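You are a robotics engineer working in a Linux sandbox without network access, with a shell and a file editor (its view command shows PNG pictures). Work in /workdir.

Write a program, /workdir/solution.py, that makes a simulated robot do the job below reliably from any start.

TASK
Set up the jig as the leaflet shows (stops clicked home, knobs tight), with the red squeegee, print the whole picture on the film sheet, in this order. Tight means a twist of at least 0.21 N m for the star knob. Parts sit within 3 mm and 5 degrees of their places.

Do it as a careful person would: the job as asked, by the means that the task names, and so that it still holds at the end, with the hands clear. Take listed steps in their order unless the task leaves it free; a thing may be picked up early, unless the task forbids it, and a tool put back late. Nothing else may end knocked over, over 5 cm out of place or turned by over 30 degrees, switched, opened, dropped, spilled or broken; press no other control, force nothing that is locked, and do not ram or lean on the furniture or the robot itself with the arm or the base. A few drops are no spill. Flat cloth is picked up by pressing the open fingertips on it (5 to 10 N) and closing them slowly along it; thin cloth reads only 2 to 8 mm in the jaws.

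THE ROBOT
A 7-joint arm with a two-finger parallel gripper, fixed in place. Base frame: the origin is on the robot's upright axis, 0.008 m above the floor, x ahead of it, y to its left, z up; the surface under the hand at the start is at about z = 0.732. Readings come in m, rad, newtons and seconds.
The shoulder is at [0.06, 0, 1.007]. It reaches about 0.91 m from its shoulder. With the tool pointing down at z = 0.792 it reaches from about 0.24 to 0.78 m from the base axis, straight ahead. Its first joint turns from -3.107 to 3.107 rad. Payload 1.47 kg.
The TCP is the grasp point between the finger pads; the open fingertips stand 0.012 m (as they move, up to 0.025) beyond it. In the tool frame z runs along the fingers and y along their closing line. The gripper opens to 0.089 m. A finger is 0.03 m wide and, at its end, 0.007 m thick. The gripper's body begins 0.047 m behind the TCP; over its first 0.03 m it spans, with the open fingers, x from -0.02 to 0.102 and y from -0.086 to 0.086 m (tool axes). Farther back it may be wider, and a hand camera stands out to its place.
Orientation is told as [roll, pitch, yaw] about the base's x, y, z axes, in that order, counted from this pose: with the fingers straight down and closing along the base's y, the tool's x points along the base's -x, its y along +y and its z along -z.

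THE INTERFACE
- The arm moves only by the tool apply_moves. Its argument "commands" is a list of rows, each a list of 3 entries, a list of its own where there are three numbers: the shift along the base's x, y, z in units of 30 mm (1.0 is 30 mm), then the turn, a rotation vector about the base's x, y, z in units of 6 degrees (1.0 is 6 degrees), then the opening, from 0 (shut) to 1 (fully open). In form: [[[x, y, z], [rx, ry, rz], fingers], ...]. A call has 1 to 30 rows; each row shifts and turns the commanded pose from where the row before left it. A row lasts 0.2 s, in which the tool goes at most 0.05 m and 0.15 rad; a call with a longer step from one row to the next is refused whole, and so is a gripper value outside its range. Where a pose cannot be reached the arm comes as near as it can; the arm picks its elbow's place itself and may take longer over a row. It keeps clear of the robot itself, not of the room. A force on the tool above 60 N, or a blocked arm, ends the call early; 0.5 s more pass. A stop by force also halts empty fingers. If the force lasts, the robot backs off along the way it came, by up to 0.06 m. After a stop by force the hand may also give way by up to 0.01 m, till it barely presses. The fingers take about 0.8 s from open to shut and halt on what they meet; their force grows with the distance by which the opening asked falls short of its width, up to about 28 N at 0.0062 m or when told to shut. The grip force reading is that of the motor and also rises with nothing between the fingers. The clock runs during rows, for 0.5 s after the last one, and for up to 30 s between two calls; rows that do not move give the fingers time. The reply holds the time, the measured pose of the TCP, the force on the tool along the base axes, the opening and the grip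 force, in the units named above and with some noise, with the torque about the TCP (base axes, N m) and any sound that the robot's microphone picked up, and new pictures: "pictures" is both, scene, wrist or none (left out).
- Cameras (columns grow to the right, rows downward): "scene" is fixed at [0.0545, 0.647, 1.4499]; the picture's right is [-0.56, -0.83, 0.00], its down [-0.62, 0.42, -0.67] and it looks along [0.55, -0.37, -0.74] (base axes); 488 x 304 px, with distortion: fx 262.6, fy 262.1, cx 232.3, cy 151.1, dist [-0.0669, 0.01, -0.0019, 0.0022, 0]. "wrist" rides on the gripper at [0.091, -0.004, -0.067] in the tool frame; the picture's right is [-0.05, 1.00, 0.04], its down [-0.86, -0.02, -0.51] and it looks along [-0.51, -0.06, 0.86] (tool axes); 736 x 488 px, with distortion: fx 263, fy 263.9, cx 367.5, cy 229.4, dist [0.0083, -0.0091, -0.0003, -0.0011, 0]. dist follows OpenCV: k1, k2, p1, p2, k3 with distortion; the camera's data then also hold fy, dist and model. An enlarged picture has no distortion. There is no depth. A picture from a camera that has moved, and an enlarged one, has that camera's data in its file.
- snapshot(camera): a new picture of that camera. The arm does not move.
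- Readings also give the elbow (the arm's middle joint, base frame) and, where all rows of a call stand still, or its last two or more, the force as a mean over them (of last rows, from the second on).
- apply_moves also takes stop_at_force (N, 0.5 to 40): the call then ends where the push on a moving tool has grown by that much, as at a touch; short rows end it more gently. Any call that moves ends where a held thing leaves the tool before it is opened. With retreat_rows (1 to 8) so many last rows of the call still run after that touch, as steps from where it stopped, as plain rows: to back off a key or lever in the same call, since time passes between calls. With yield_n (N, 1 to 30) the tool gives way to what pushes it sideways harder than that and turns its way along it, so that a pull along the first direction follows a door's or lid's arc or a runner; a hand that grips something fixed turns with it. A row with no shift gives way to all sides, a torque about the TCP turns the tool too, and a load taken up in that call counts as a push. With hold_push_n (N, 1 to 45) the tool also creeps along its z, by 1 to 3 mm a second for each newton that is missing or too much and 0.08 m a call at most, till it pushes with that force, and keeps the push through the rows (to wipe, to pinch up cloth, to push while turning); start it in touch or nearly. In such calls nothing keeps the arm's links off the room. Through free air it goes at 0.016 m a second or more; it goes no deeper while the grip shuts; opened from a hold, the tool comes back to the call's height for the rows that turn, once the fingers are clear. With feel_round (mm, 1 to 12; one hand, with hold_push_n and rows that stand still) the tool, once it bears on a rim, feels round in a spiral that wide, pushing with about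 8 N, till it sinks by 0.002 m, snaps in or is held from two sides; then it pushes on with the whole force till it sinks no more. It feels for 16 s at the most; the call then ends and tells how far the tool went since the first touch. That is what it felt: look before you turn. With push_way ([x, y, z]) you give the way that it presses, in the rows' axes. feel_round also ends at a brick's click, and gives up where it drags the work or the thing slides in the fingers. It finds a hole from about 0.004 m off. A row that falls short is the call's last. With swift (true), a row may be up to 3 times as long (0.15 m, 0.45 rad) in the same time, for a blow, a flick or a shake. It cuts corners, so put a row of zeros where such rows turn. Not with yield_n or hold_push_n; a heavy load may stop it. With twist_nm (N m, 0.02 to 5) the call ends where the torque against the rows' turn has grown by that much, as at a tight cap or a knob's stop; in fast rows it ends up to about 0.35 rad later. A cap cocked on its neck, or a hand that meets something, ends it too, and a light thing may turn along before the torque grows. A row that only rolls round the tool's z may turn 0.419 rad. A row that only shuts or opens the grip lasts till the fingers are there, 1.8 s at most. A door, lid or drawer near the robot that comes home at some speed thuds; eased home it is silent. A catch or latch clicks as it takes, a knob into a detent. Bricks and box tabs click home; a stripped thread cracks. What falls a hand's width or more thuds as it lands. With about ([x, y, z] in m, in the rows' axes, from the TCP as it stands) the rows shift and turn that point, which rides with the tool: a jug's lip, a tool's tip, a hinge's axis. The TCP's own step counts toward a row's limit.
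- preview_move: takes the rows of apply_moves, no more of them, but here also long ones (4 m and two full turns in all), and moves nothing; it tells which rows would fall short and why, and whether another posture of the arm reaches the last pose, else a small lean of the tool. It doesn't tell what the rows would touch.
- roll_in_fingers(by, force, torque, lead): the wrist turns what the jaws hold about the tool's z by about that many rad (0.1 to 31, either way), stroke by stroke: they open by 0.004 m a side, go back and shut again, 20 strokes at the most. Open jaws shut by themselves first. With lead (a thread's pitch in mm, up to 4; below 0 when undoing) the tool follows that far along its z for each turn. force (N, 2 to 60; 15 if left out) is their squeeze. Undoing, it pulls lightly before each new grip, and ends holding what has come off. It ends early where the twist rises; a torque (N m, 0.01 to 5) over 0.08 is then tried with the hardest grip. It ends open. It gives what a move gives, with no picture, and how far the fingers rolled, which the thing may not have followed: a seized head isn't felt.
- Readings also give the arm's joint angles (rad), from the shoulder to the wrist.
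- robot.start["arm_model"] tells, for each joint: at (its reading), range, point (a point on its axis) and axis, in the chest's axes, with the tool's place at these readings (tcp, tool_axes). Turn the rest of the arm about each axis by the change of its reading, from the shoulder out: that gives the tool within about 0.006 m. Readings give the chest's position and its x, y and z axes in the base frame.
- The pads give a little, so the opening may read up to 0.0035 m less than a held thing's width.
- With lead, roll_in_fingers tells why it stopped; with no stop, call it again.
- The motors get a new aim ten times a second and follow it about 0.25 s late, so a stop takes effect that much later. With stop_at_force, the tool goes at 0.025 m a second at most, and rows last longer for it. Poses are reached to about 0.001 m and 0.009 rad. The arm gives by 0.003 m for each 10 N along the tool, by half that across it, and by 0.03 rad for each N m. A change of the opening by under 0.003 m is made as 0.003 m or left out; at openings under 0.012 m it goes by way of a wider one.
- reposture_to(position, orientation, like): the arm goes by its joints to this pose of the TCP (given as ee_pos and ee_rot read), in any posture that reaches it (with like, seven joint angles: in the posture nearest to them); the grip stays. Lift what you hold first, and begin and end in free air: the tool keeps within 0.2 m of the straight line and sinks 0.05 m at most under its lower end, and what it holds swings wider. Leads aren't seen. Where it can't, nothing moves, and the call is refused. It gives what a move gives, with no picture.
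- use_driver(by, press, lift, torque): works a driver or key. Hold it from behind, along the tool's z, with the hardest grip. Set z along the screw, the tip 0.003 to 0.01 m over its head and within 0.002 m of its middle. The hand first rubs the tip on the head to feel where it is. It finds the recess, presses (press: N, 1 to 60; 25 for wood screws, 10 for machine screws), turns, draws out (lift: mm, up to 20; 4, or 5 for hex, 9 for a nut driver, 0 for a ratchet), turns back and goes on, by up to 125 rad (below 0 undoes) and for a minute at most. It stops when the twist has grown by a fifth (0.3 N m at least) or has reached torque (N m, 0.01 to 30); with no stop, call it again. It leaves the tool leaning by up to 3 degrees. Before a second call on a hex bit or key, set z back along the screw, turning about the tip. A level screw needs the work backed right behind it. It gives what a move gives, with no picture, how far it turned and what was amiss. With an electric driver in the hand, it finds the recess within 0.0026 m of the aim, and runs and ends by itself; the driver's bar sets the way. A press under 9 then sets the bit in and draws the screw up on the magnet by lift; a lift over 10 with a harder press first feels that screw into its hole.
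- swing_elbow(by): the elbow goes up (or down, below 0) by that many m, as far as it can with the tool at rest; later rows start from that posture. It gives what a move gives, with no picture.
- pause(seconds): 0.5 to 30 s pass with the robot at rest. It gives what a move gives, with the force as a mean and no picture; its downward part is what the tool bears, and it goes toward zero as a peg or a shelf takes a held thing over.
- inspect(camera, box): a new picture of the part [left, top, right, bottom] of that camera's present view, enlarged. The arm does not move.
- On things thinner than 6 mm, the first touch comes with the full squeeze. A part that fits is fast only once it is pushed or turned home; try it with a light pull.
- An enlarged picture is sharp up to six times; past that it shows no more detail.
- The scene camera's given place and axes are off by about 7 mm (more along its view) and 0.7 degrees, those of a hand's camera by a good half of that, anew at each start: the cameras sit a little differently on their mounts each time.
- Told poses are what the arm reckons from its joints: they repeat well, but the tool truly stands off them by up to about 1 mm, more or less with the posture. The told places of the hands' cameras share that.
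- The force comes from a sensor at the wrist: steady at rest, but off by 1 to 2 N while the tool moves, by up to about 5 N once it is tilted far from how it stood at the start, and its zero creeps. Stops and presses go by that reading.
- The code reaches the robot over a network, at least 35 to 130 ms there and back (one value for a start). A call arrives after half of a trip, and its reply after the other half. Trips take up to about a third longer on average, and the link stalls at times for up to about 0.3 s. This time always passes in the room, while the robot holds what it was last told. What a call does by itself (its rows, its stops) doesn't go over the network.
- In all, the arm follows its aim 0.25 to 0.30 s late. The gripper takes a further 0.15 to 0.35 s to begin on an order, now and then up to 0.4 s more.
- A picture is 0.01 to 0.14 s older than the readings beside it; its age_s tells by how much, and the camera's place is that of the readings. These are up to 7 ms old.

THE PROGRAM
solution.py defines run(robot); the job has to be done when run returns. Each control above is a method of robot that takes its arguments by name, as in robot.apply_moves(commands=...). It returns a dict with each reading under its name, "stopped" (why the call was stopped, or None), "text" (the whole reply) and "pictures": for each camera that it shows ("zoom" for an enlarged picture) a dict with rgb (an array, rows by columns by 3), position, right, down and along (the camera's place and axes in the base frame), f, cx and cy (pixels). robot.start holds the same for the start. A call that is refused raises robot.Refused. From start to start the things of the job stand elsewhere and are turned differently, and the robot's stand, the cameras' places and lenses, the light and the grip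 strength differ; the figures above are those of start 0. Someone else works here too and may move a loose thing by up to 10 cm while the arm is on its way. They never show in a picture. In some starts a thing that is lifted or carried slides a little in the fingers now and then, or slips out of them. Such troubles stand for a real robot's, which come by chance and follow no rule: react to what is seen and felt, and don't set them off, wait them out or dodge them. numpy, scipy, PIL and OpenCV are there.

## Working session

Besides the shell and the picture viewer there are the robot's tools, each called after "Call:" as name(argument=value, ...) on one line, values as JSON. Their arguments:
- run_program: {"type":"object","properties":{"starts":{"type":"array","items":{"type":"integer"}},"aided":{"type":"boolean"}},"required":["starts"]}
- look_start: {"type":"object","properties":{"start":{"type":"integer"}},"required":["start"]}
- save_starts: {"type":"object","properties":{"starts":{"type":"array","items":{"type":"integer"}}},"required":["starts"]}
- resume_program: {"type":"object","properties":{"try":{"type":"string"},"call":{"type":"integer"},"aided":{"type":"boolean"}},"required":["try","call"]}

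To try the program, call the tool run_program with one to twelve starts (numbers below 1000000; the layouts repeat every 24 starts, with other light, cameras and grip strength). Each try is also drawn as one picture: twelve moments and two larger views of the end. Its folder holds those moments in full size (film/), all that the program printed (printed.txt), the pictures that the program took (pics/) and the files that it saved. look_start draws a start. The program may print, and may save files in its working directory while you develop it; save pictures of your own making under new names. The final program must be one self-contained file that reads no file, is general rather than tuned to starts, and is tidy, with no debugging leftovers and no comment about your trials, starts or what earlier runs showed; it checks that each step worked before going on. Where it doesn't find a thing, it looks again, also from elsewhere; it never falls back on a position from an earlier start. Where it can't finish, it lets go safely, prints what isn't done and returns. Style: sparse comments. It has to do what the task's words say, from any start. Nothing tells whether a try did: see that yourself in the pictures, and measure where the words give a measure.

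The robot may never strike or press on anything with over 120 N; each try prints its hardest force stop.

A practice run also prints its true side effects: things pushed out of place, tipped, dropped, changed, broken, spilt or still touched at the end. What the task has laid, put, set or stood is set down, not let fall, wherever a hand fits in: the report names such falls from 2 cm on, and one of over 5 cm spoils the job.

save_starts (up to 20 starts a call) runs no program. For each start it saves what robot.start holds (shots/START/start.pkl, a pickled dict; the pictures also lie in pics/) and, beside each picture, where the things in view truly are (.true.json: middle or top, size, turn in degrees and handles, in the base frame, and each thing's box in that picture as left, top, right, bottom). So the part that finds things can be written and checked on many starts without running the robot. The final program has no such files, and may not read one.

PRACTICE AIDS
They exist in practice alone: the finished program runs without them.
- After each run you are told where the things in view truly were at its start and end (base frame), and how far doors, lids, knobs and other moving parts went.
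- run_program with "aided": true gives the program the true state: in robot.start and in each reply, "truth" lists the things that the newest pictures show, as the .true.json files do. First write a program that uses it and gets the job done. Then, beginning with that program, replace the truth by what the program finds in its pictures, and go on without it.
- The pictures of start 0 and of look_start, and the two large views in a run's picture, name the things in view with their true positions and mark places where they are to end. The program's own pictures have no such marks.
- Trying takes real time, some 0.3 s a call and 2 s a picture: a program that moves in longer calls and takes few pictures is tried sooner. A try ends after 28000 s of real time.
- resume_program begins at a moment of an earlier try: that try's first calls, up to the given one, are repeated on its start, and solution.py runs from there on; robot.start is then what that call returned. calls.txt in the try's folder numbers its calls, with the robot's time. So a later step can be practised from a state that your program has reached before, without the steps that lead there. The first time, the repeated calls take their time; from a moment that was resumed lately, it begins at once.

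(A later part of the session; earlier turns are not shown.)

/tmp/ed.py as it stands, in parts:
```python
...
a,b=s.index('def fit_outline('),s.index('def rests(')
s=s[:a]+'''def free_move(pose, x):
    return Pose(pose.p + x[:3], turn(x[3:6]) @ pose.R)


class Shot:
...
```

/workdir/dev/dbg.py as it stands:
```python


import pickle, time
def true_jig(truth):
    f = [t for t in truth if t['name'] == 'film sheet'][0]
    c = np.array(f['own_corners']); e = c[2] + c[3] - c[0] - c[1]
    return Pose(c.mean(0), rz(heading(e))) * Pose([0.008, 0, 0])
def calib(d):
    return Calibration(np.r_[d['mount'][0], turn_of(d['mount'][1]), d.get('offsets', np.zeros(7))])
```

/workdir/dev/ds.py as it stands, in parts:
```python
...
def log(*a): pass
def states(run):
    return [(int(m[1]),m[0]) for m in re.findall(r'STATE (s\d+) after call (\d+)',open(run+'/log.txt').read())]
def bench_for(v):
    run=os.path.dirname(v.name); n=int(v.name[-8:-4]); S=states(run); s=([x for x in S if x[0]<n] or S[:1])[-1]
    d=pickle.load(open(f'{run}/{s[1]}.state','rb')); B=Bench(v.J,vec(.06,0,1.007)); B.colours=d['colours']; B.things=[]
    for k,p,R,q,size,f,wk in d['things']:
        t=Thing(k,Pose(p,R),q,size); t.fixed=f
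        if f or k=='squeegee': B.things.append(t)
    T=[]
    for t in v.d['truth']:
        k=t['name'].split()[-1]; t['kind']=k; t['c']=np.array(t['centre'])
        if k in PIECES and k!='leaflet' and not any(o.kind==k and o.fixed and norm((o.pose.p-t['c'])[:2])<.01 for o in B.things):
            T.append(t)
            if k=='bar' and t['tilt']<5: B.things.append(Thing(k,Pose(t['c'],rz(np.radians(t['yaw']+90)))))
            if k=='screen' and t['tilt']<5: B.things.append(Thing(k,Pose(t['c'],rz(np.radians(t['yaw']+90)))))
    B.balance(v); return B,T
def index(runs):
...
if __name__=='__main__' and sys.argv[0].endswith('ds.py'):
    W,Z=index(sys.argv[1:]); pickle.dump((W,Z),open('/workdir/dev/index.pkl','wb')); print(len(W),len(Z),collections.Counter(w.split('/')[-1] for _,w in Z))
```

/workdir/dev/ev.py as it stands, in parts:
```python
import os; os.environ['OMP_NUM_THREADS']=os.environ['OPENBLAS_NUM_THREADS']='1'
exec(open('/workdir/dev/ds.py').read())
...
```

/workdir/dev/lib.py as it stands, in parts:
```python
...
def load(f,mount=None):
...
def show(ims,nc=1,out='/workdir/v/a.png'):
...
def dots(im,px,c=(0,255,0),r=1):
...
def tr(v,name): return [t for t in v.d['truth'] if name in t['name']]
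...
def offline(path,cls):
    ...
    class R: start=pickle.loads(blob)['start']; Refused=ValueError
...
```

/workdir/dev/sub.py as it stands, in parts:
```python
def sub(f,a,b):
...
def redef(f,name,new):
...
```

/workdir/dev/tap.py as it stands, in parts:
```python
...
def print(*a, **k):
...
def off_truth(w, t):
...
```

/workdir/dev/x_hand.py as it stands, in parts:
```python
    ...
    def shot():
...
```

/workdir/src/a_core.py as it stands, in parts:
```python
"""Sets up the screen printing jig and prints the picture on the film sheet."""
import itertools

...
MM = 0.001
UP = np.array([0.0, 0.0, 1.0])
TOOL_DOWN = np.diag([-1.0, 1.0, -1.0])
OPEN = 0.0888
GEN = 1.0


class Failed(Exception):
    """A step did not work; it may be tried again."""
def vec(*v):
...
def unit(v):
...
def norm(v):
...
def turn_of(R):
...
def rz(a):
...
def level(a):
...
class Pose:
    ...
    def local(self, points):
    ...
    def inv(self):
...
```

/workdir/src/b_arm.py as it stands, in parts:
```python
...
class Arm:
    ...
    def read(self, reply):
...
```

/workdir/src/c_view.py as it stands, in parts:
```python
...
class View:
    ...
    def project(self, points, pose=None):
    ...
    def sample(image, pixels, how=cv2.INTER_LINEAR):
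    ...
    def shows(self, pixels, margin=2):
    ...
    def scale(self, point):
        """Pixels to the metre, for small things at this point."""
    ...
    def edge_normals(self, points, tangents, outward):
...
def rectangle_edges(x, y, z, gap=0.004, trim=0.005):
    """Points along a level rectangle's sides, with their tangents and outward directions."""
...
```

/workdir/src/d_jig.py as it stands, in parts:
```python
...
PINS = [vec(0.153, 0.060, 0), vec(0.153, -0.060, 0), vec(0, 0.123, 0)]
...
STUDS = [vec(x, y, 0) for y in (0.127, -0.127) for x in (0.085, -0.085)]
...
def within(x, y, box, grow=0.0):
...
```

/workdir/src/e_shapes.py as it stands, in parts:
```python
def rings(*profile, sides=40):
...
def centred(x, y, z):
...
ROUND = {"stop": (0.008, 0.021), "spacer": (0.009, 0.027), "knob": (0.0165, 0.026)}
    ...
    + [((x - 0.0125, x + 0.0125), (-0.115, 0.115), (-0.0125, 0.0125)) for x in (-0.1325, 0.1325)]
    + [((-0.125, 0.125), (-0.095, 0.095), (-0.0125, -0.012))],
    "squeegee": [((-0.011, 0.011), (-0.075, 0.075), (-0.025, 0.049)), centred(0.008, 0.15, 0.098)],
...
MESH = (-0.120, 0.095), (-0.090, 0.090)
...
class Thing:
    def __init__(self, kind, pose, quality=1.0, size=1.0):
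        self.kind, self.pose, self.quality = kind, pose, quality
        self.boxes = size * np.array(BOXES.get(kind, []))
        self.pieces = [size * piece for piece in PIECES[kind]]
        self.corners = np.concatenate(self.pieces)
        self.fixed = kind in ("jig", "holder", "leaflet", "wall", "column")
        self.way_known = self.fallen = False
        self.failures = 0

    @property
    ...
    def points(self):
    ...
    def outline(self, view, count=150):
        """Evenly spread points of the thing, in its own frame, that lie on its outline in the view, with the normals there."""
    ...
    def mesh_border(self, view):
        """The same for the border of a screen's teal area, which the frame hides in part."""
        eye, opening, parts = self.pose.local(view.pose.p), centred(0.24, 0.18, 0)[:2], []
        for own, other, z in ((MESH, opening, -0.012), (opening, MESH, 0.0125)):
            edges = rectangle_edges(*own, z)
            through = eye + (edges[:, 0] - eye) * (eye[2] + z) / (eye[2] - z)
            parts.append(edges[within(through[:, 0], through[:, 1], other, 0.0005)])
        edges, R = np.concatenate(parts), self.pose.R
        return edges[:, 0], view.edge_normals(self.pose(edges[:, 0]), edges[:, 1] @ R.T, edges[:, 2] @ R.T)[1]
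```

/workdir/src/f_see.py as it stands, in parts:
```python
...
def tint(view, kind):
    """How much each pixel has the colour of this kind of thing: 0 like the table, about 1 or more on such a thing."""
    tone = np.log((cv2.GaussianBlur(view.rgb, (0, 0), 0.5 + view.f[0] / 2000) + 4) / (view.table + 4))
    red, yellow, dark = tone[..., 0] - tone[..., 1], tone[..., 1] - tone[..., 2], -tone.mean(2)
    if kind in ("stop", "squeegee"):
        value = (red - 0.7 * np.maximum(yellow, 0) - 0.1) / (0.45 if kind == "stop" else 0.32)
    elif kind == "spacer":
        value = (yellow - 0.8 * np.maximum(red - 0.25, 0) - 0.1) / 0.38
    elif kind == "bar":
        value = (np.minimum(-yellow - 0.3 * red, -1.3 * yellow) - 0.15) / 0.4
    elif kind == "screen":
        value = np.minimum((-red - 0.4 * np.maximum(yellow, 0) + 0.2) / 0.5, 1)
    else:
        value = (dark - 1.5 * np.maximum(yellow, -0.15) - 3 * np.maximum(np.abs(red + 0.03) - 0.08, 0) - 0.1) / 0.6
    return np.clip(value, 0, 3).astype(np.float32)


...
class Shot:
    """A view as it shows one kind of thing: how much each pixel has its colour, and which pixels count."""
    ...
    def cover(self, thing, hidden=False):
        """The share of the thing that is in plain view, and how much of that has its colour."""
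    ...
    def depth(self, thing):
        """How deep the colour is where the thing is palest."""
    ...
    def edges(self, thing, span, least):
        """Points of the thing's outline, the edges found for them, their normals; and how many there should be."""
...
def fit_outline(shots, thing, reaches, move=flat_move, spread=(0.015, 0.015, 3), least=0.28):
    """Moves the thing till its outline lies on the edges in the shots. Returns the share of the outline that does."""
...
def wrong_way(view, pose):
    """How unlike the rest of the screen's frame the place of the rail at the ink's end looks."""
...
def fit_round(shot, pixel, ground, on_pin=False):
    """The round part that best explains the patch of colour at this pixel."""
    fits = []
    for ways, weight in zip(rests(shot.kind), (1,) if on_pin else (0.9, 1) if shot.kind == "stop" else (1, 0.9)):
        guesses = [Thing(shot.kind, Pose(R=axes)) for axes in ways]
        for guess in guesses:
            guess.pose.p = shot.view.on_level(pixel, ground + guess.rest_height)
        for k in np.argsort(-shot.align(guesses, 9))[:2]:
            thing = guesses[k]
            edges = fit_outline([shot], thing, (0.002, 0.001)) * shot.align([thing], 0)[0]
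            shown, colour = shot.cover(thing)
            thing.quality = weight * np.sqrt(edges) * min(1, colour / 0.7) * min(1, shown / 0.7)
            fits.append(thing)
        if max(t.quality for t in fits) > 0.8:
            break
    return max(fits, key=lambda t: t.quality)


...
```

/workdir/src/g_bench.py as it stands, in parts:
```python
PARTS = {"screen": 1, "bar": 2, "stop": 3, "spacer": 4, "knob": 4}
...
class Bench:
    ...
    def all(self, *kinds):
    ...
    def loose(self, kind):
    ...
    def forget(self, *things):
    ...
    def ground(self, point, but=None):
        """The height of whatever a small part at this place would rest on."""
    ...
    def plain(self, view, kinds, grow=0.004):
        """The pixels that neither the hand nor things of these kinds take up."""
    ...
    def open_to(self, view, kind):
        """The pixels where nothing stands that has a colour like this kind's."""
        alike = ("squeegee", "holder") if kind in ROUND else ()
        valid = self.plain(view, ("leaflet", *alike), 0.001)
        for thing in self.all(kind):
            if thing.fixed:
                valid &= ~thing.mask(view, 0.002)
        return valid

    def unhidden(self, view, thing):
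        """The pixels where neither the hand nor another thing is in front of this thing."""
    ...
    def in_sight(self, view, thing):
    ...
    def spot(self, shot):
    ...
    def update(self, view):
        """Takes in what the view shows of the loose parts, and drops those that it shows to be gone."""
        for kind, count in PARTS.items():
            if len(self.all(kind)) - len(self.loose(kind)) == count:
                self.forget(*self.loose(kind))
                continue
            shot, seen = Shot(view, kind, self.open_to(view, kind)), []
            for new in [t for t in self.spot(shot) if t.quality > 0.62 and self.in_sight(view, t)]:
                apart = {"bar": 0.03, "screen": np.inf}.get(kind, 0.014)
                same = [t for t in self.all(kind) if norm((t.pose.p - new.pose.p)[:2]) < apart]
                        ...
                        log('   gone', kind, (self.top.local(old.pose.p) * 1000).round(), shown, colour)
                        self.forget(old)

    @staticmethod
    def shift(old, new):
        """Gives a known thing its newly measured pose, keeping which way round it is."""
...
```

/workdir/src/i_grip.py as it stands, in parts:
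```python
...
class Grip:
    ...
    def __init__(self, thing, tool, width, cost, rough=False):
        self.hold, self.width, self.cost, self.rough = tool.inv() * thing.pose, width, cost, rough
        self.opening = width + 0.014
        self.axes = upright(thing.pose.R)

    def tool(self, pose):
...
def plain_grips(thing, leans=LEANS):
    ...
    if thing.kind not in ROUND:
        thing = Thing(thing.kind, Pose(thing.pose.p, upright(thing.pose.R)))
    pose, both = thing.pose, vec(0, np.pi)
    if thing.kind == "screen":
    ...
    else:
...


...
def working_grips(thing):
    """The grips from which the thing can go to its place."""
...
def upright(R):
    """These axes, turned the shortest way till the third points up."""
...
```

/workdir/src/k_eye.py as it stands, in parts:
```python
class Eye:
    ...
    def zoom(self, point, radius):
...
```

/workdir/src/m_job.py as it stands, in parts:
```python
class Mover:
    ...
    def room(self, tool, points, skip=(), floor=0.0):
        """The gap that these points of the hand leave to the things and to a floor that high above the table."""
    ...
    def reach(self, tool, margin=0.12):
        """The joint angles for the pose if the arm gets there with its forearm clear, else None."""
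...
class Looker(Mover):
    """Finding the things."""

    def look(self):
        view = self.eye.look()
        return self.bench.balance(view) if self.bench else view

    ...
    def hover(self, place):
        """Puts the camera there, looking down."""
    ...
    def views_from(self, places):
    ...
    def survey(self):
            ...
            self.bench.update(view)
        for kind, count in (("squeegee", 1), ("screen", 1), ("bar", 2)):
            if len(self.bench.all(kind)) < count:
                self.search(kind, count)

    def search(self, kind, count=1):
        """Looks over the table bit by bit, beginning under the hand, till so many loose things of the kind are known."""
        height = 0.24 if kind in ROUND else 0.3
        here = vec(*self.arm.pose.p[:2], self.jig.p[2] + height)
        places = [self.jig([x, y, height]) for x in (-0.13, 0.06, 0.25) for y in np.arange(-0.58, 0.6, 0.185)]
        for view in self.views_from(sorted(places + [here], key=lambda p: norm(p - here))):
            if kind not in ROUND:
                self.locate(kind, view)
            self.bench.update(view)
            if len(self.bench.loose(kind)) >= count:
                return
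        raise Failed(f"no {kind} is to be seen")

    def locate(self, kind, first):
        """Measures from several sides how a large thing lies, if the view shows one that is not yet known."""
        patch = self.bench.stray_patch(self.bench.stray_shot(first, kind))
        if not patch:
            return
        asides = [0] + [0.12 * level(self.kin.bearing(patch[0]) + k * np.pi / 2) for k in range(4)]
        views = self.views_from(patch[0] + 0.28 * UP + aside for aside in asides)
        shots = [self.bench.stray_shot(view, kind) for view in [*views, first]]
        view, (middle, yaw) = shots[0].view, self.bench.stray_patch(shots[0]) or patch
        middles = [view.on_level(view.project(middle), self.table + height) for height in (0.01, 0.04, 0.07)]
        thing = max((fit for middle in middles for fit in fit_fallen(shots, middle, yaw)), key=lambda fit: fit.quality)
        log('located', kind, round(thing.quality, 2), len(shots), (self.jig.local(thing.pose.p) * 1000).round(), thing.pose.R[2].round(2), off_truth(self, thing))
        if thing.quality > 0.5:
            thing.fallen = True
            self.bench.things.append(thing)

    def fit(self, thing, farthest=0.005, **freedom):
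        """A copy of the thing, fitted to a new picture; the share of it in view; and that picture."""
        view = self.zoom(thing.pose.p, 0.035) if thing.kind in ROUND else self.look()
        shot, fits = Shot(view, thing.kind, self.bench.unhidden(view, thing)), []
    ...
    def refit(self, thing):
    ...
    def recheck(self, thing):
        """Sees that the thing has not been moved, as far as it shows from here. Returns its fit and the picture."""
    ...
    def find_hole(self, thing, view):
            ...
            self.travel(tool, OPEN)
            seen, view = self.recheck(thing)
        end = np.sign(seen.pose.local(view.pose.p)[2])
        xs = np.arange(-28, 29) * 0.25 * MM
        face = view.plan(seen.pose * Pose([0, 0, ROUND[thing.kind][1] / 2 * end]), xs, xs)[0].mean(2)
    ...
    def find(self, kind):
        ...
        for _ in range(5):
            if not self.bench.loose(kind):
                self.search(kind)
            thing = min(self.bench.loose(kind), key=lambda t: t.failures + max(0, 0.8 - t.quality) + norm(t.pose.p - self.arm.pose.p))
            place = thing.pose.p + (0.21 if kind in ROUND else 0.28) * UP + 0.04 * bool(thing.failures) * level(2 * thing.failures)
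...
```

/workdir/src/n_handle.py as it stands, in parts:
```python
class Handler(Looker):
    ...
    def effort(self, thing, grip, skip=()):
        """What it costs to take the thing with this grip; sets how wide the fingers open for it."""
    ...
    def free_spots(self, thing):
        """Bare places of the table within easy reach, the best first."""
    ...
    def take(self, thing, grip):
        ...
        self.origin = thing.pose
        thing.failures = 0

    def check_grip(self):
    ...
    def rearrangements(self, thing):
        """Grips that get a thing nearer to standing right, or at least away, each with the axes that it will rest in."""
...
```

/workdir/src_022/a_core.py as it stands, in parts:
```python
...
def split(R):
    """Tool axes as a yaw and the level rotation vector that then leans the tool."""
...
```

View /workdir/v/a.png

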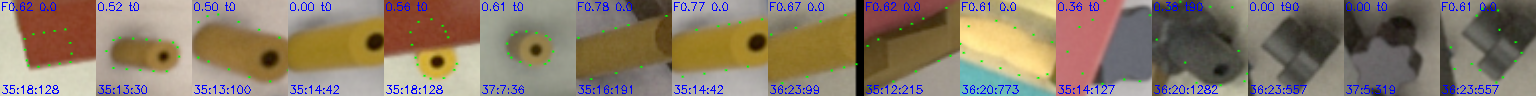

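```bash
cd /workdir && sed -i 's/shot.align(guesses, 9)/shot.align(guesses, 12)/' src/f_see.py && cat > dev/one.py <<'EOF'
exec(open('/workdir/dev/ds.py').read())
# one.py kind run:start:n ...
kind=sys.argv[1]; C=[]
for a in sys.argv[2:]:
    r,s,n=map(int,a.split(':')); v=load(f'/workdir/runs/{r:03d}_start{s}/i{n:04d}.pkl'); B,T=bench_for(v); shot=Shot(v,kind,B.open_to(v,kind)); found=list(B.spot(shot))
    for t in T:
        if t['kind']==kind and v.shows(v.project(t['c'])[None])[0]:
            c=t['c']; b=min(found,key=lambda o:norm(o.pose.p-c)) if found else None
            if b and b.quality>.7 and norm(b.pose.p-c)<.004: continue
            e=fit_round(shot,v.project(c),B.ground(c))
            print(a,(v.J.local(c)*1000).round(),'tilt',t['tilt'],'found',b and (round(b.quality,2),((b.pose.p-c)*1000).round(),b.pose.R[2,2].round(1)),'direct',round(e.quality,2),((e.pose.p-c)*1000).round(),e.pose.R[2,2].round(1))
            z=3500/v.scale(c); p=v.project(c); M=np.float32([[z,0,130-z*p[0]],[0,z,130-z*p[1]]])
            im=np.ascontiguousarray(cv2.warpAffine(255*(v.rgb/255)**.7,M,(260,260)).astype(np.uint8)); dots(im,(v.project(e.pose(e.outline(v,60)[0]))-p)*z+130,(0,255,0),.7)
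            C+=[im,cv2.warpAffine(shot.tint*85*shot.valid,M,(260,260))]
show(C,6)
EOF
python3 dev/one.py knob 36:23:557 37:5:319 36:20:1282 36:20:1479 36:20:1539 37:5:159 36:20:1264
```

```text
36:23:557 [ -69. -230.   -3.] tilt 90 found (0.61, array([-6.,  3., -0.]), 0.0) direct 0.59 [-6.  3. -0.] 0.0
37:5:319 [ -58. -177.   -5.] tilt 0 found (0.44, array([-11.,  -2.,   0.]), 0.4) direct 0.75 [-1. -0. -0.] 1.0
36:20:1282 [ 102. -340.   -5.] tilt 90 found (0.43, array([ 5., -0., -1.]), -1.0) direct 0.38 [-2. -3. -0.] 1.0
36:20:1479 [ 102. -340.   -5.] tilt 90 found (0.38, array([-3., -1., -0.]), 1.0) direct 0.43 [ 5. -0. -1.] -1.0
36:20:1539 [ 102. -340.   -5.] tilt 90 found (0.69, array([ 2.,  1., -0.]), 0.4) direct 0.7 [1. 1. 1.] 0.0
36:20:1264 [ 102. -340.   -5.] tilt 90 found (0.69, array([ 1.,  0., -0.]), 0.4) direct 0.7 [0. 1. 1.] 0.0
36:20:1264 [71. 23. 16.] tilt 180 found (0.69, array([-0.,  2., -0.]), -1.0) direct 0.71 [-0.  2. -0.] -1.0
```

View /workdir/v/a.png

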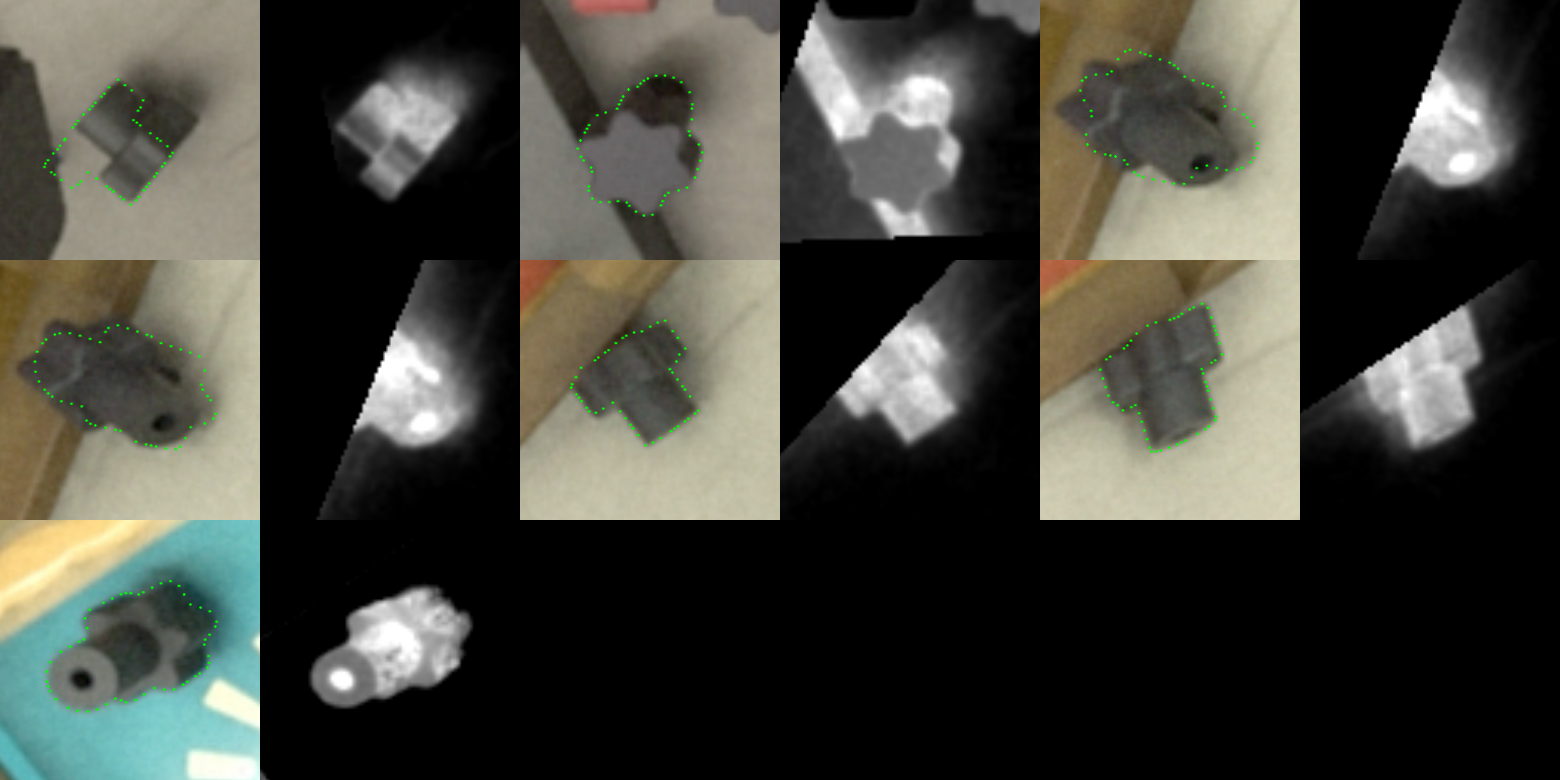

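```bash
cd /workdir && python3 - <<'EOF'
exec(open('/workdir/dev/sub.py').read())
sub('g','alike = ("squeegee", "holder") if kind in ROUND else ()','alike = {"stop": ("squeegee", "holder"), "spacer": ("holder",)}.get(kind, ())')
sub('g','self.plain(view, ("leaflet", *alike), 0.001)','self.plain(view, ("leaflet", *alike), 0.002)')
EOF
cat > dev/ev2.py <<'EOF'
import os; os.environ['OMP_NUM_THREADS']=os.environ['OPENBLAS_NUM_THREADS']='1'
exec(open('/workdir/dev/ds.py').read())
cv2.setNumThreads(1)
# ev2.py kinds whats stride [thr]
W,Z=pickle.load(open('/workdir/dev/index.pkl','rb')); kinds=sys.argv[1].split(','); whats=sys.argv[2].split(','); THR=float((sys.argv+[.7])[4])
K={}
for run in {os.path.dirname(f) for f,_ in Z}:
    for n,k in re.findall(r'PIC (i\d+)\n(?:fit|sits) (\w+)',open(run+'/log.txt').read()): K[f'{run}/{n}.pkl']=k
def crop(v,t,label):
    h=95; px=v.project(t.pose(t.corners)); lo,hi=np.clip(px.min(0),0,v.size),np.clip(px.max(0),0,v.size); c=(lo+hi)/2; z=1.6*h/max((hi-lo).max(),20)
    M=np.float32([[z,0,h-z*c[0]],[0,z,h-z*c[1]]]); a=np.ascontiguousarray(cv2.warpAffine(255*(v.rgb/255)**.7,M,(2*h,2*h)).astype(np.uint8))
    dots(a,(v.project(t.pose((t.mesh_border(v) if t.kind=='screen' else t.outline(v,50))[0]))-c)*z+h,(0,255,0),.5)
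    cv2.putText(a,label,(1,10),0,.4,(0,0,255),1); cv2.putText(a,v.name.split('/')[-2].replace('_start',':')[1:]+':'+v.name[-8:-4].lstrip('0'),(1,2*h-3),0,.4,(0,0,255),1); return a
def one(a):
    f,what=a; kind=K[f]; v=load(f); B,T=bench_for(v); mine=[t for t in v.d['truth'] if t['kind']==kind and (t in T or what=='sits')]
    if not mine: return
    t=min(mine,key=lambda t:norm(v.project(t['c'])-v.size/2) if kind in ROUND else norm((t['c']-(v.pose.p if what in('refit','sits') else v.tool.p))[:2])); c=t['c']
    B.forget(*[o for o in B.all(kind) if norm(o.pose.p-c)<.02 or kind=='squeegee'])
    if kind in ROUND:
        if norm(v.project(c)-v.size/2)>.25*v.size[0] or what=='sits' and min(norm((v.J.local(c)-h)[:2]) for h in STUDS+PINS)>.004: return
        x=Thing(kind,Pose(c)); shot=Shot(v,kind,None if what=='sits' else B.unhidden(v,x))
        if shot.cover(x)[0]<.5: return
        e=fit_round(shot,v.project(c),c[2]-ROUND[kind][1]/2 if t['tilt']<3 else B.ground(c),what=='sits')
    else:
        if abs(t['tilt']-90*(kind=='squeegee'))>3: return
        es=[]
        for flip in (0,np.pi)[:1+(kind=='screen')]:
            e=Thing(kind,Pose(c,rz(np.radians(t['yaw']+90)+flip))); shot=Shot(v,kind,None if what=='sits' else B.unhidden(v,e))
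            if shot.cover(e)[0]<.3: return
            e.quality=fit_outline([shot],e,(.005,.002,.001),least=.5 if what=='sits' else .28); es.append(e)
        e=max(es,key=lambda e:e.quality)
    d=norm(np.cross(e.pose.p-c,unit(c-v.pose.p))); tilt=np.degrees(np.arccos(e.pose.R[2,2])); bad=kind in ROUND and abs(tilt-t['tilt'])>12 and (kind=='knob' or abs(180-tilt-t['tilt'])>12)
    return kind,what,e.quality,d,bad,crop(v,e,f"{what} {e.quality:.2f} d{d*1000:.1f} t{t['tilt']}/{tilt:.0f}") if e.quality<THR or d>.003 or bad else None,(f[:-9],what,tuple((c*100).round()))
A=[(f,w.split('/')[-1]) for f,w in Z if K.get(f) in kinds and w.split('/')[-1] in whats and '035_start13' not in f][::int(sys.argv[3])]
with multiprocessing.Pool(2) as P: R=[x for x in P.map(one,A,4) if x]
for k in kinds:
  for w in whats:
    r=[x for x in R if x[:2]==(k,w)]
    if r: print(k,w,len(r),'q',np.percentile([x[2] for x in r],[0,5,25,50]).round(2),'d',np.percentile([x[3]*1000 for x in r],[50,90,100]).round(1),'badtilt',sum(x[4] for x in r))
C=list({x[6]:x[5] for x in sorted(R,key=lambda x:x[2]) if x[5] is not None}.values())[:32]
if C: show(C,8)
EOF
time python3 dev/ev2.py stop,spacer,knob,bar,screen,squeegee refit,sits,recheck,has_slid 1 0.62 2>&1 | tail -24
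```

```text
/workdir/dev/ev2.py:32: RuntimeWarning: invalid value encountered in arccos
  d=norm(np.cross(e.pose.p-c,unit(c-v.pose.p))); tilt=np.degrees(np.arccos(e.pose.R[2,2])); bad=kind in ROUND and abs(tilt-t['tilt'])>12 and (kind=='knob' or abs(180-tilt-t['tilt'])>12)
/workdir/dev/ev2.py:32: RuntimeWarning: invalid value encountered in arccos
  d=norm(np.cross(e.pose.p-c,unit(c-v.pose.p))); tilt=np.degrees(np.arccos(e.pose.R[2,2])); bad=kind in ROUND and abs(tilt-t['tilt'])>12 and (kind=='knob' or abs(180-tilt-t['tilt'])>12)
stop refit 115 q [0.83 0.89 0.93 0.95] d [ 0.8  1.3 15.8] badtilt 1
stop sits 57 q [0.97 0.97 0.98 0.98] d [0.6 1.1 1.7] badtilt 0
stop recheck 164 q [0.37 0.85 0.94 0.97] d [0.8 1.4 3.5] badtilt 1
spacer refit 106 q [0.7  0.8  0.98 0.98] d [0.7 1.1 1.6] badtilt 0
spacer sits 70 q [0.76 0.98 0.98 0.99] d [0.7 1.2 1.8] badtilt 0
spacer recheck 89 q [0.78 0.8  0.9  0.95] d [0.8 1.2 1.6] badtilt 0
knob refit 92 q [0.66 0.76 0.86 0.95] d [0.6 1.2 1.9] badtilt 0
knob sits 60 q [0.78 0.91 0.94 0.94] d [0.7 1.1 1.6] badtilt 0
knob recheck 76 q [0.59 0.79 0.91 0.93] d [0.7 1.1 2.2] badtilt 0
bar sits 33 q [0.94 0.97 0.99 1.  ] d [0.7 1.3 2.2] badtilt 0
bar recheck 37 q [0.77 0.94 0.99 1.  ] d [0.6 1.  1.7] badtilt 0
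bar has_slid 29 q [0.82 0.84 0.92 0.95] d [0.8 2.5 5.1] badtilt 0
screen sits 37 q [0.42 0.91 1.   1.  ] d [0.7 1.3 2.4] badtilt 0
screen recheck 22 q [0.51 0.53 0.58 0.67] d [0.9 2.5 3.9] badtilt 0
screen has_slid 18 q [0.39 0.41 0.53 0.91] d [0.6 2.5 4. ] badtilt 0
squeegee sits 5 q [0.55 0.6  0.79 0.91] d [0.6 2.2 3.1] badtilt 0
squeegee recheck 17 q [0.38 0.44 0.54 0.91] d [0.7 2.8 3.1] badtilt 0
squeegee has_slid 33 q [0.31 0.41 0.88 0.99] d [0.9 1.9 5. ] badtilt 0
real	0m39.051s
user	1m11.939s
sys	0m5.138s
```

View /workdir/v/a.png

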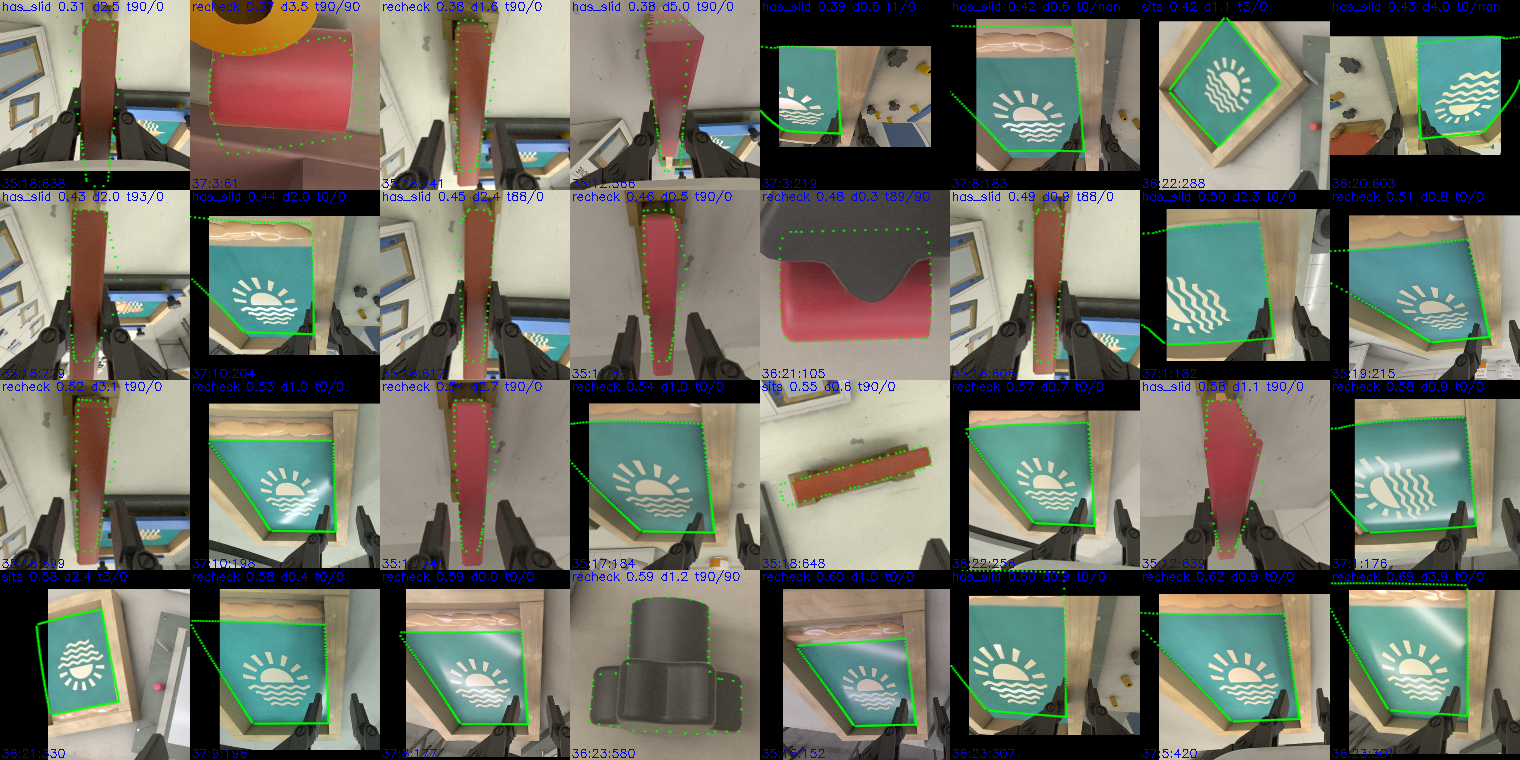

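```bash
cd /workdir && grep -h "^fit screen" runs/037_*/log.txt | awk '{printf "%s/%s ", $3,$4}'; echo; cat > /tmp/a.py <<'EOF'
exec(open('/workdir/dev/ds.py').read())
C=[]
for a in sys.argv[2:]:
    kind=sys.argv[1]; r,s,n=map(int,a.split(':')); v=load(f'/workdir/runs/{r:03d}_start{s}/i{n:04d}.pkl'); B,T=bench_for(v); t=tr(v,kind)[0]; B.forget(*B.all(kind)); es=[]
    for flip in (0,np.pi):
        e=Thing(kind,Pose(t['c'],rz(np.radians(t['yaw']+90)+flip))); shot=Shot(v,kind,B.unhidden(v,e)); e.quality=fit_outline([shot],e,(.005,.002,.001)); es.append(e)
    e=max(es,key=lambda e:e.quality); print(a,round(e.quality,2),shot.cover(e),shot.depth(e))
    (P,F,N),cnt=shot.edges(e,max(2,.001*v.scale(e.pose.p)),.28); px=v.project(e.pose(P)); print('   ',len(P),cnt)
    lo,hi=np.clip(px.min(0),0,v.size),np.clip(px.max(0),0,v.size); c=(lo+hi)/2; h=190; z=1.8*h/(hi-lo).max(); M=np.float32([[z,0,h-z*c[0]],[0,z,h-z*c[1]]])
    im=np.ascontiguousarray(cv2.warpAffine(255*(v.rgb/255)**.7,M,(2*h,2*h)).astype(np.uint8)); dots(im,(px-c)*z+h,(0,255,0),.6); dots(im,(F-c)*z+h,(0,0,255),.6); C.append(im)
show(C,4)
EOF
python3 /tmp/a.py screen 37:3:219 37:10:198 37:9:196 37:8:183; cp v/a.png v/b.png; python3 /tmp/a.py squeegee 37:10:503 37:3:525 37:8:496 37:1:494; python3 -c "
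import cv2,numpy as np; cv2.imwrite('v/a.png',np.vstack([cv2.imread('v/a.png'),cv2.imread('v/b.png')]))"
```

```text
0.99/1.0 0.57/0.42 1.0/0.35 1.0/0.72 0.53/0.6 1.0/0.4 1.0/0.62 0.79/0.48 0.72/0.18 0.72/0.25 1.0/1.0 0.78/0.48 0.96/0.4 1.0/0.98 0.58/0.4 0.95/0.35 1.0/1.0 0.71/0.5 1.0/0.42 1.0/0.72 0.55/0.6 0.98/0.32 1.0/1.0 0.65/0.6 0.99/0.32 
37:3:219 0.39 (0.4, 0.6112796068191528) 1.0
    46 59
37:10:198 0.53 (0.6, 0.4292358458042145) 1.0
    133 166
37:9:196 0.58 (0.6, 0.498221755027771) 1.0
    104 139
37:8:183 0.42 (0.325, 0.5137024521827698) 1.0
    63 90
37:10:503 0.74 (1.0, 0.9925580024719238) 2.3801863193511963
    136 136
37:3:525 0.81 (1.0, 0.9928469061851501) 1.6856306791305542
    139 139
37:8:496 0.83 (1.0, 0.9987978935241699) 2.3098061084747314
    125 125
37:1:494 0.83 (1.0, 0.9902264475822449) 1.673220157623291
    130 130
```

View /workdir/v/a.png

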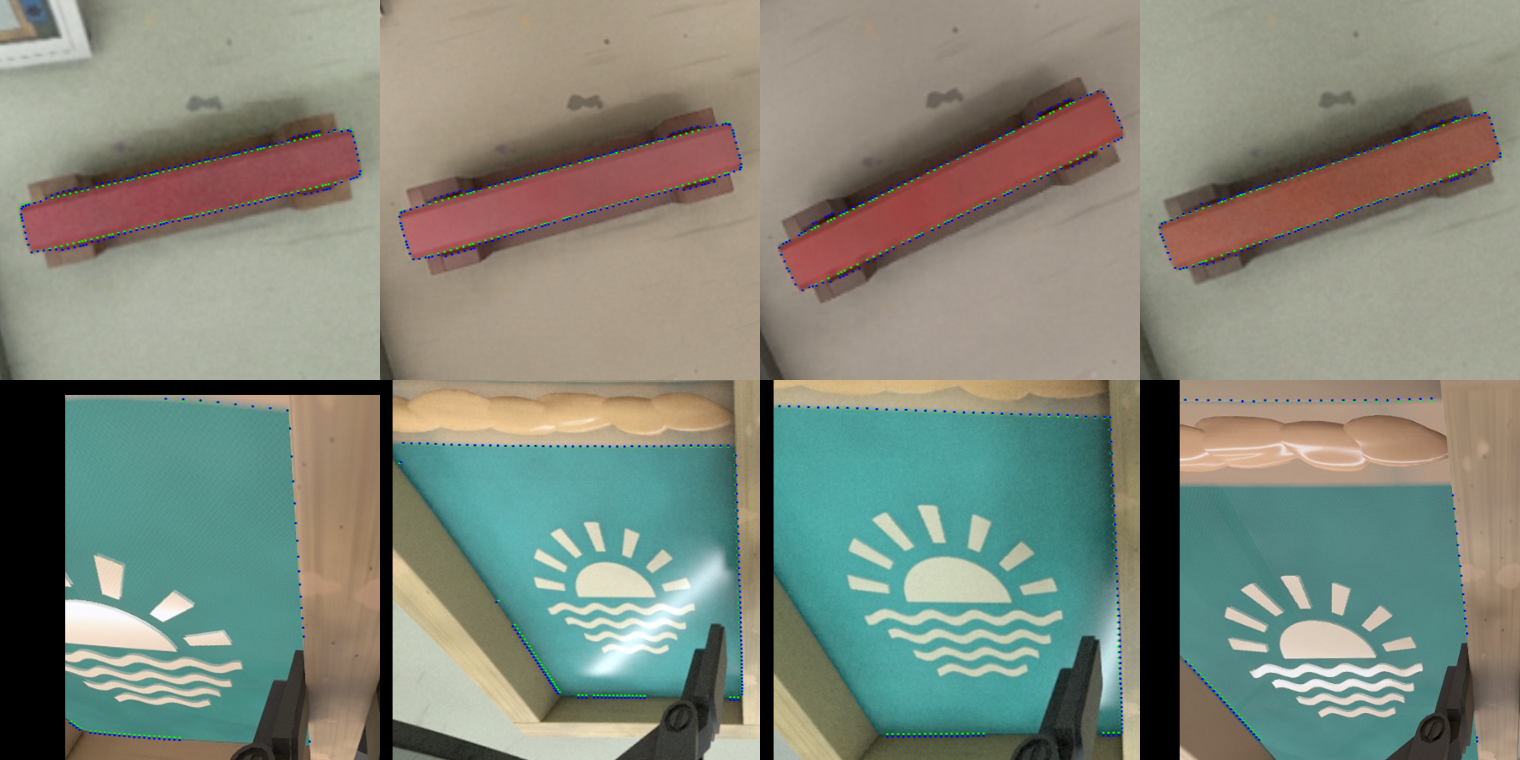

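```bash
cd /workdir && cat > /tmp/b.py <<'EOF'
exec(open('/workdir/dev/ds.py').read())
W,Z=pickle.load(open('/workdir/dev/index.pkl','rb'));K={}
for run in {os.path.dirname(f) for f,_ in Z}:
    for n,k in re.findall(r'PIC (i\d+)\n(?:fit|sits) (\w+)',open(run+'/log.txt').read()): K[f'{run}/{n}.pkl']=k
D=[]
for f,w in Z:
    if K.get(f)=='screen' and w.endswith('recheck') and '036' not in f and 'start13' not in f:
        v=load(f); B,T=bench_for(v); t=tr(v,'screen')[0]; B.forget(*B.all('screen')); es=[]
        for flip in (0,np.pi):
            e=Thing('screen',Pose([*t['c'][:2],B.top.p[2]+.0125],rz(np.radians(t['yaw']+90)+flip))); shot=Shot(v,'screen',B.unhidden(v,e)); e.quality=fit_outline([shot],e,(.005,.002,.001)); e.w=wrong_way(v,e.pose); es.append(e)
        e=max(es,key=lambda e:e.quality); D.append((shot,e.pose))
def mb(self, view):
        eye, opening, parts = self.pose.local(view.pose.p), centred(0.24+2*X[0], 0.18+2*X[1], 0)[:2], []
        M=(-0.12-X[0],0.095+X[2]),opening[1]; zs=(-.012+X[3],.0125+X[4])
        for own, other, z,z2 in ((M, opening, *zs), (opening, M, *zs[::-1])):
            edges = rectangle_edges(*own, z)
            through = eye + (edges[:, 0] - eye) * (eye[2] - z2) / (eye[2] - z)
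            parts.append(edges[within(through[:, 0], through[:, 1], other, 0.0005)])
        edges, R = np.concatenate(parts), self.pose.R
        return edges[:, 0], view.edge_normals(self.pose(edges[:, 0]), edges[:, 1] @ R.T, edges[:, 2] @ R.T)[1]
Thing.mesh_border=mb
def sc():
    return np.array([fit_outline([s],Thing('screen',p),(.003,.002,.001)) for s,p in D])
X=np.zeros(5); print(sc().round(2))
for it in range(2):
  for i in (3,4,0,1,2):
    r=[]; vals=np.arange(-2,2.1,.5)*MM
    for d in vals: X[i]=d; r.append(sc().mean())
    X[i]=vals[np.argmax(r)]; print(i,np.round(r,2))
print(X,sc().round(2))
EOF
python3 /tmp/b.py
```

```text
[0.59 0.45 0.66 0.66 0.75 0.54 0.72 0.51 0.58 0.54 0.79 0.79 0.58 0.67 0.57 0.59]
3 [0.72 0.71 0.68 0.64 0.62 0.8  0.95 0.97 0.97]
4 [0.97 0.98 0.98 0.97 0.97 0.97 0.97 0.97 0.97]
0 [0.92 0.94 0.96 0.97 0.98 0.98 0.97 0.96 0.94]
1 [0.76 0.73 0.86 0.96 0.98 0.97 0.83 0.74 0.72]
2 [0.9  0.95 0.97 0.98 0.98 0.97 0.96 0.94 0.91]
3 [0.72 0.71 0.67 0.62 0.63 0.83 0.96 0.97 0.98]
4 [0.97 0.98 0.98 0.98 0.97 0.98 0.97 0.98 0.97]
0 [0.89 0.92 0.94 0.97 0.97 0.98 0.98 0.97 0.96]
1 [0.77 0.74 0.88 0.97 0.98 0.96 0.83 0.74 0.72]
2 [0.9  0.95 0.97 0.98 0.98 0.97 0.96 0.94 0.91]
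[ 0.0005  0.     -0.0005  0.002  -0.001 ] [0.99 0.96 0.83 0.99 0.99 1.   0.97 0.99 0.93 0.99 1.   0.99 0.99 1.   0.99 1.  ]
```

```bash
cd /workdir && cat > /tmp/e4.py <<'EOF'
exec(open('/workdir/dev/sub.py').read())
sub('a','\nGEN = 1.0',''); sub('c','GEN * ','')
sub('e','''        for own, other, z in ((MESH, opening, -0.012), (opening, MESH, 0.0125)):
            edges = rectangle_edges(*own, z)
            through = eye + (edges[:, 0] - eye) * (eye[2] + z) / (eye[2] - z)''','''        for (own, z), (other, other_z) in itertools.permutations([(MESH, -0.0103), (opening, 0.012)]):
            edges = rectangle_edges(*own, z)
            through = eye + (edges[:, 0] - eye) * (eye[2] - other_z) / (eye[2] - z)''')
sub('e','(-0.0125, -0.012))]','(-0.0125, -0.0105))]')
sub('e','''        self.failures = 0
''','''        self.failures, self.bad_grips = 0, []
''')
redef('m','refit','''    def refit(self, thing, least=0.55):
        if thing.kind in ROUND:
            view = self.zoom(thing.pose.p, 0.035)
            shot = Shot(view, thing.kind, self.bench.unhidden(view, thing))
            new = fit_round(shot, view.project(thing.pose.p), self.bench.ground(thing.pose.p))
            log('fit', thing.kind, round(new.quality, 2), 'z', new.pose.R[2, 2].round(1), ((new.pose.p - thing.pose.p) * 1000).round(1), off_truth(self, new))
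        else:
            new, _, view = self.fit(thing)
        if new.quality < (0.42 if thing.fallen else 0.55):
            thing.quality = 0.0
            raise Failed(f"the {thing.kind} is not where it was")
        self.bench.shift(thing, new)
        return view
'''.replace(', least=0.55',''))
sub('m','''        for kind, count in (("squeegee", 1), ("screen", 1), ("bar", 2)):
            if len(self.bench.all(kind)) < count:
                self.search(kind, count)
''','''        for kind, count in {"squeegee": 1, **PARTS}.items():
            if len(self.bench.all(kind)) < count and not self.search(kind, count) and kind not in ROUND:
                raise Failed(f"no {kind} is to be seen")
''')
redef('m','search','''    def search(self, kind, count=1):
        """Looks over the table bit by bit, beginning under the hand. Returns whether so many loose ones are found."""
        height, hunches = 0.24 if kind in ROUND else 0.3, []
        here = vec(*self.arm.pose.p[:2], self.jig.p[2] + height)
        self.searches += 1
        offset = 0.04 * level(2.4 * self.searches) * (self.searches > 1)
        places = [self.jig([x, y, height]) + offset for x in (-0.13, 0.06, 0.25) for y in np.arange(-0.58, 0.6, 0.185)]
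        for view in self.views_from(sorted(places + [here], key=lambda p: norm(p - here))):
            if kind not in ROUND:
                self.locate(kind, view)
            hunches += [t for t in self.bench.update(view) if t.kind == kind and kind in ROUND]
            if len(self.bench.loose(kind)) >= count:
                return True
        return self.follow_up(hunches)

    def follow_up(self, hunches):
        """Looks closely at what might be a part, the likeliest first. Returns whether one of them is."""
        tried = self.bench.all(*ROUND)
        for thing in sorted(hunches, key=lambda t: -t.quality)[:15]:
            if all(norm(t.pose.p - thing.pose.p) > 0.015 for t in tried):
                tried.append(thing)
                thing.fallen = True
                try:
                    self.hover(thing.pose.p + 0.21 * UP)
                    self.refit(thing)
                except Failed:
                    thing.quality = 0.0
        best = max((t for t in tried if t in hunches), key=lambda t: t.quality, default=None)
        if best and best.quality:
            self.bench.things.append(best)
        return best in self.bench.things
''')
sub('m','''            if not self.bench.loose(kind):
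                self.search(kind)
''','''            if not self.bench.loose(kind) and not self.search(kind):
                break
''')
sub('m','''    """Finding the things."""
''','''    """Finding the things."""

    searches = 0
''')
sub('g','''        """Takes in what the view shows of the loose parts, and drops those that it shows to be gone."""
''','''        """Takes in the loose parts that the view shows and drops those that are gone. Returns the doubtful ones."""
        doubtful = []
''')
sub('g','''            for new in [t for t in self.spot(shot) if t.quality > 0.62 and self.in_sight(view, t)]:
''','''            spotted = [t for t in self.spot(shot) if self.in_sight(view, t)]
            doubtful += [t for t in spotted if t.quality <= 0.64]
            for new in [t for t in spotted if t not in doubtful]:
''')
sub('g','''                        self.forget(old)

''','''                        self.forget(old)
        return doubtful

''')
sub('p','''        if kind == "spacer":
            ring = view.project(home(rings((5.5, 13.5), (7.5, 13.5))))
            thing.quality = np.mean((view.sample(shot.image, ring) > 0.5) | (view.sample(view.rgb, ring)[:, 0] > 1.2 * view.table[0]))
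        elif kind in ROUND:''','''        if kind in ROUND:''')
sub('i','''        self.hold, self.width, self.cost, self.rough = tool.inv() * thing.pose, width, cost, rough
''','''        self.hold, self.width, self.rough = tool.inv() * thing.pose, width, rough
        self.cost = cost + sum(np.exp(-4 * norm(turn_of(tool.R @ bad.T)) ** 2) for bad in thing.bad_grips)
''')
sub('i','''        thing = Thing(thing.kind, Pose(thing.pose.p, upright(thing.pose.R)))
''','''        thing = copy.copy(thing)
        thing.pose = Pose(thing.pose.p, upright(thing.pose.R))
''')
sub('a','import itertools','import copy\nimport itertools')
sub('n','''            self.recheck(thing)
''','''            self.recheck(thing)
        thing.bad_grips.append(tool.R)
''')
sub('n','''        thing.failures = 0
''','''        thing.failures, thing.bad_grips = 0, []
''')
EOF
python3 /tmp/e4.py; cat > /tmp/c.py <<'EOF'
exec(open('/workdir/dev/lib.py').read())
w=offline('/workdir/runs/036_start21/s13.state',Job); B=w.bench
t=Thing('knob',B.top*Pose([.005,-.251,.013],TOOL_DOWN)); B.things.append(t)
for grip,axes in w.rearrangements(t):
    x=Thing('knob',Pose(R=axes)); spot=w.free_spots(t)[0]; print('axes',axes[2].round(2),x.rest_height,grip.width)
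    for k in range(0,12,3):
        P=Pose(spot+x.rest_height*UP,rz(k*np.pi/6)@axes); there=Thing('knob',P); tool=grip.tool(P)
        print('  ',tool.R[2].round(2),round(w.room(tool,w.hand.points(grip.width+.009),[t]),4),w.reach(tool) is not None,[round(w.effort(there,g,[t]),2) for g in working_grips(there)])
EOF
python3 /tmp/c.py
```

```text
axes [-0.87  0.5  -0.  ] 0.014515388320187294 0.018
   [ 0.85  0.   -0.52] -0.0069 True [inf, inf, inf]
   [ 0.85  0.   -0.52] -0.0069 False [inf, inf, inf]
   [ 0.85  0.   -0.52] -0.0069 True [0.13, 0.33, 0.36]
   [ 0.85  0.   -0.52] -0.0069 True [inf, 0.34, 0.32]
axes [ 0.  0. -1.] 0.012499999999999997 0.018
   [ 0.  0. -1.] 0.0209 True []
   [ 0.  0. -1.] 0.03 True []
   [ 0.  0. -1.] 0.03 False []
   [ 0.  0. -1.] 0.03 True []
```

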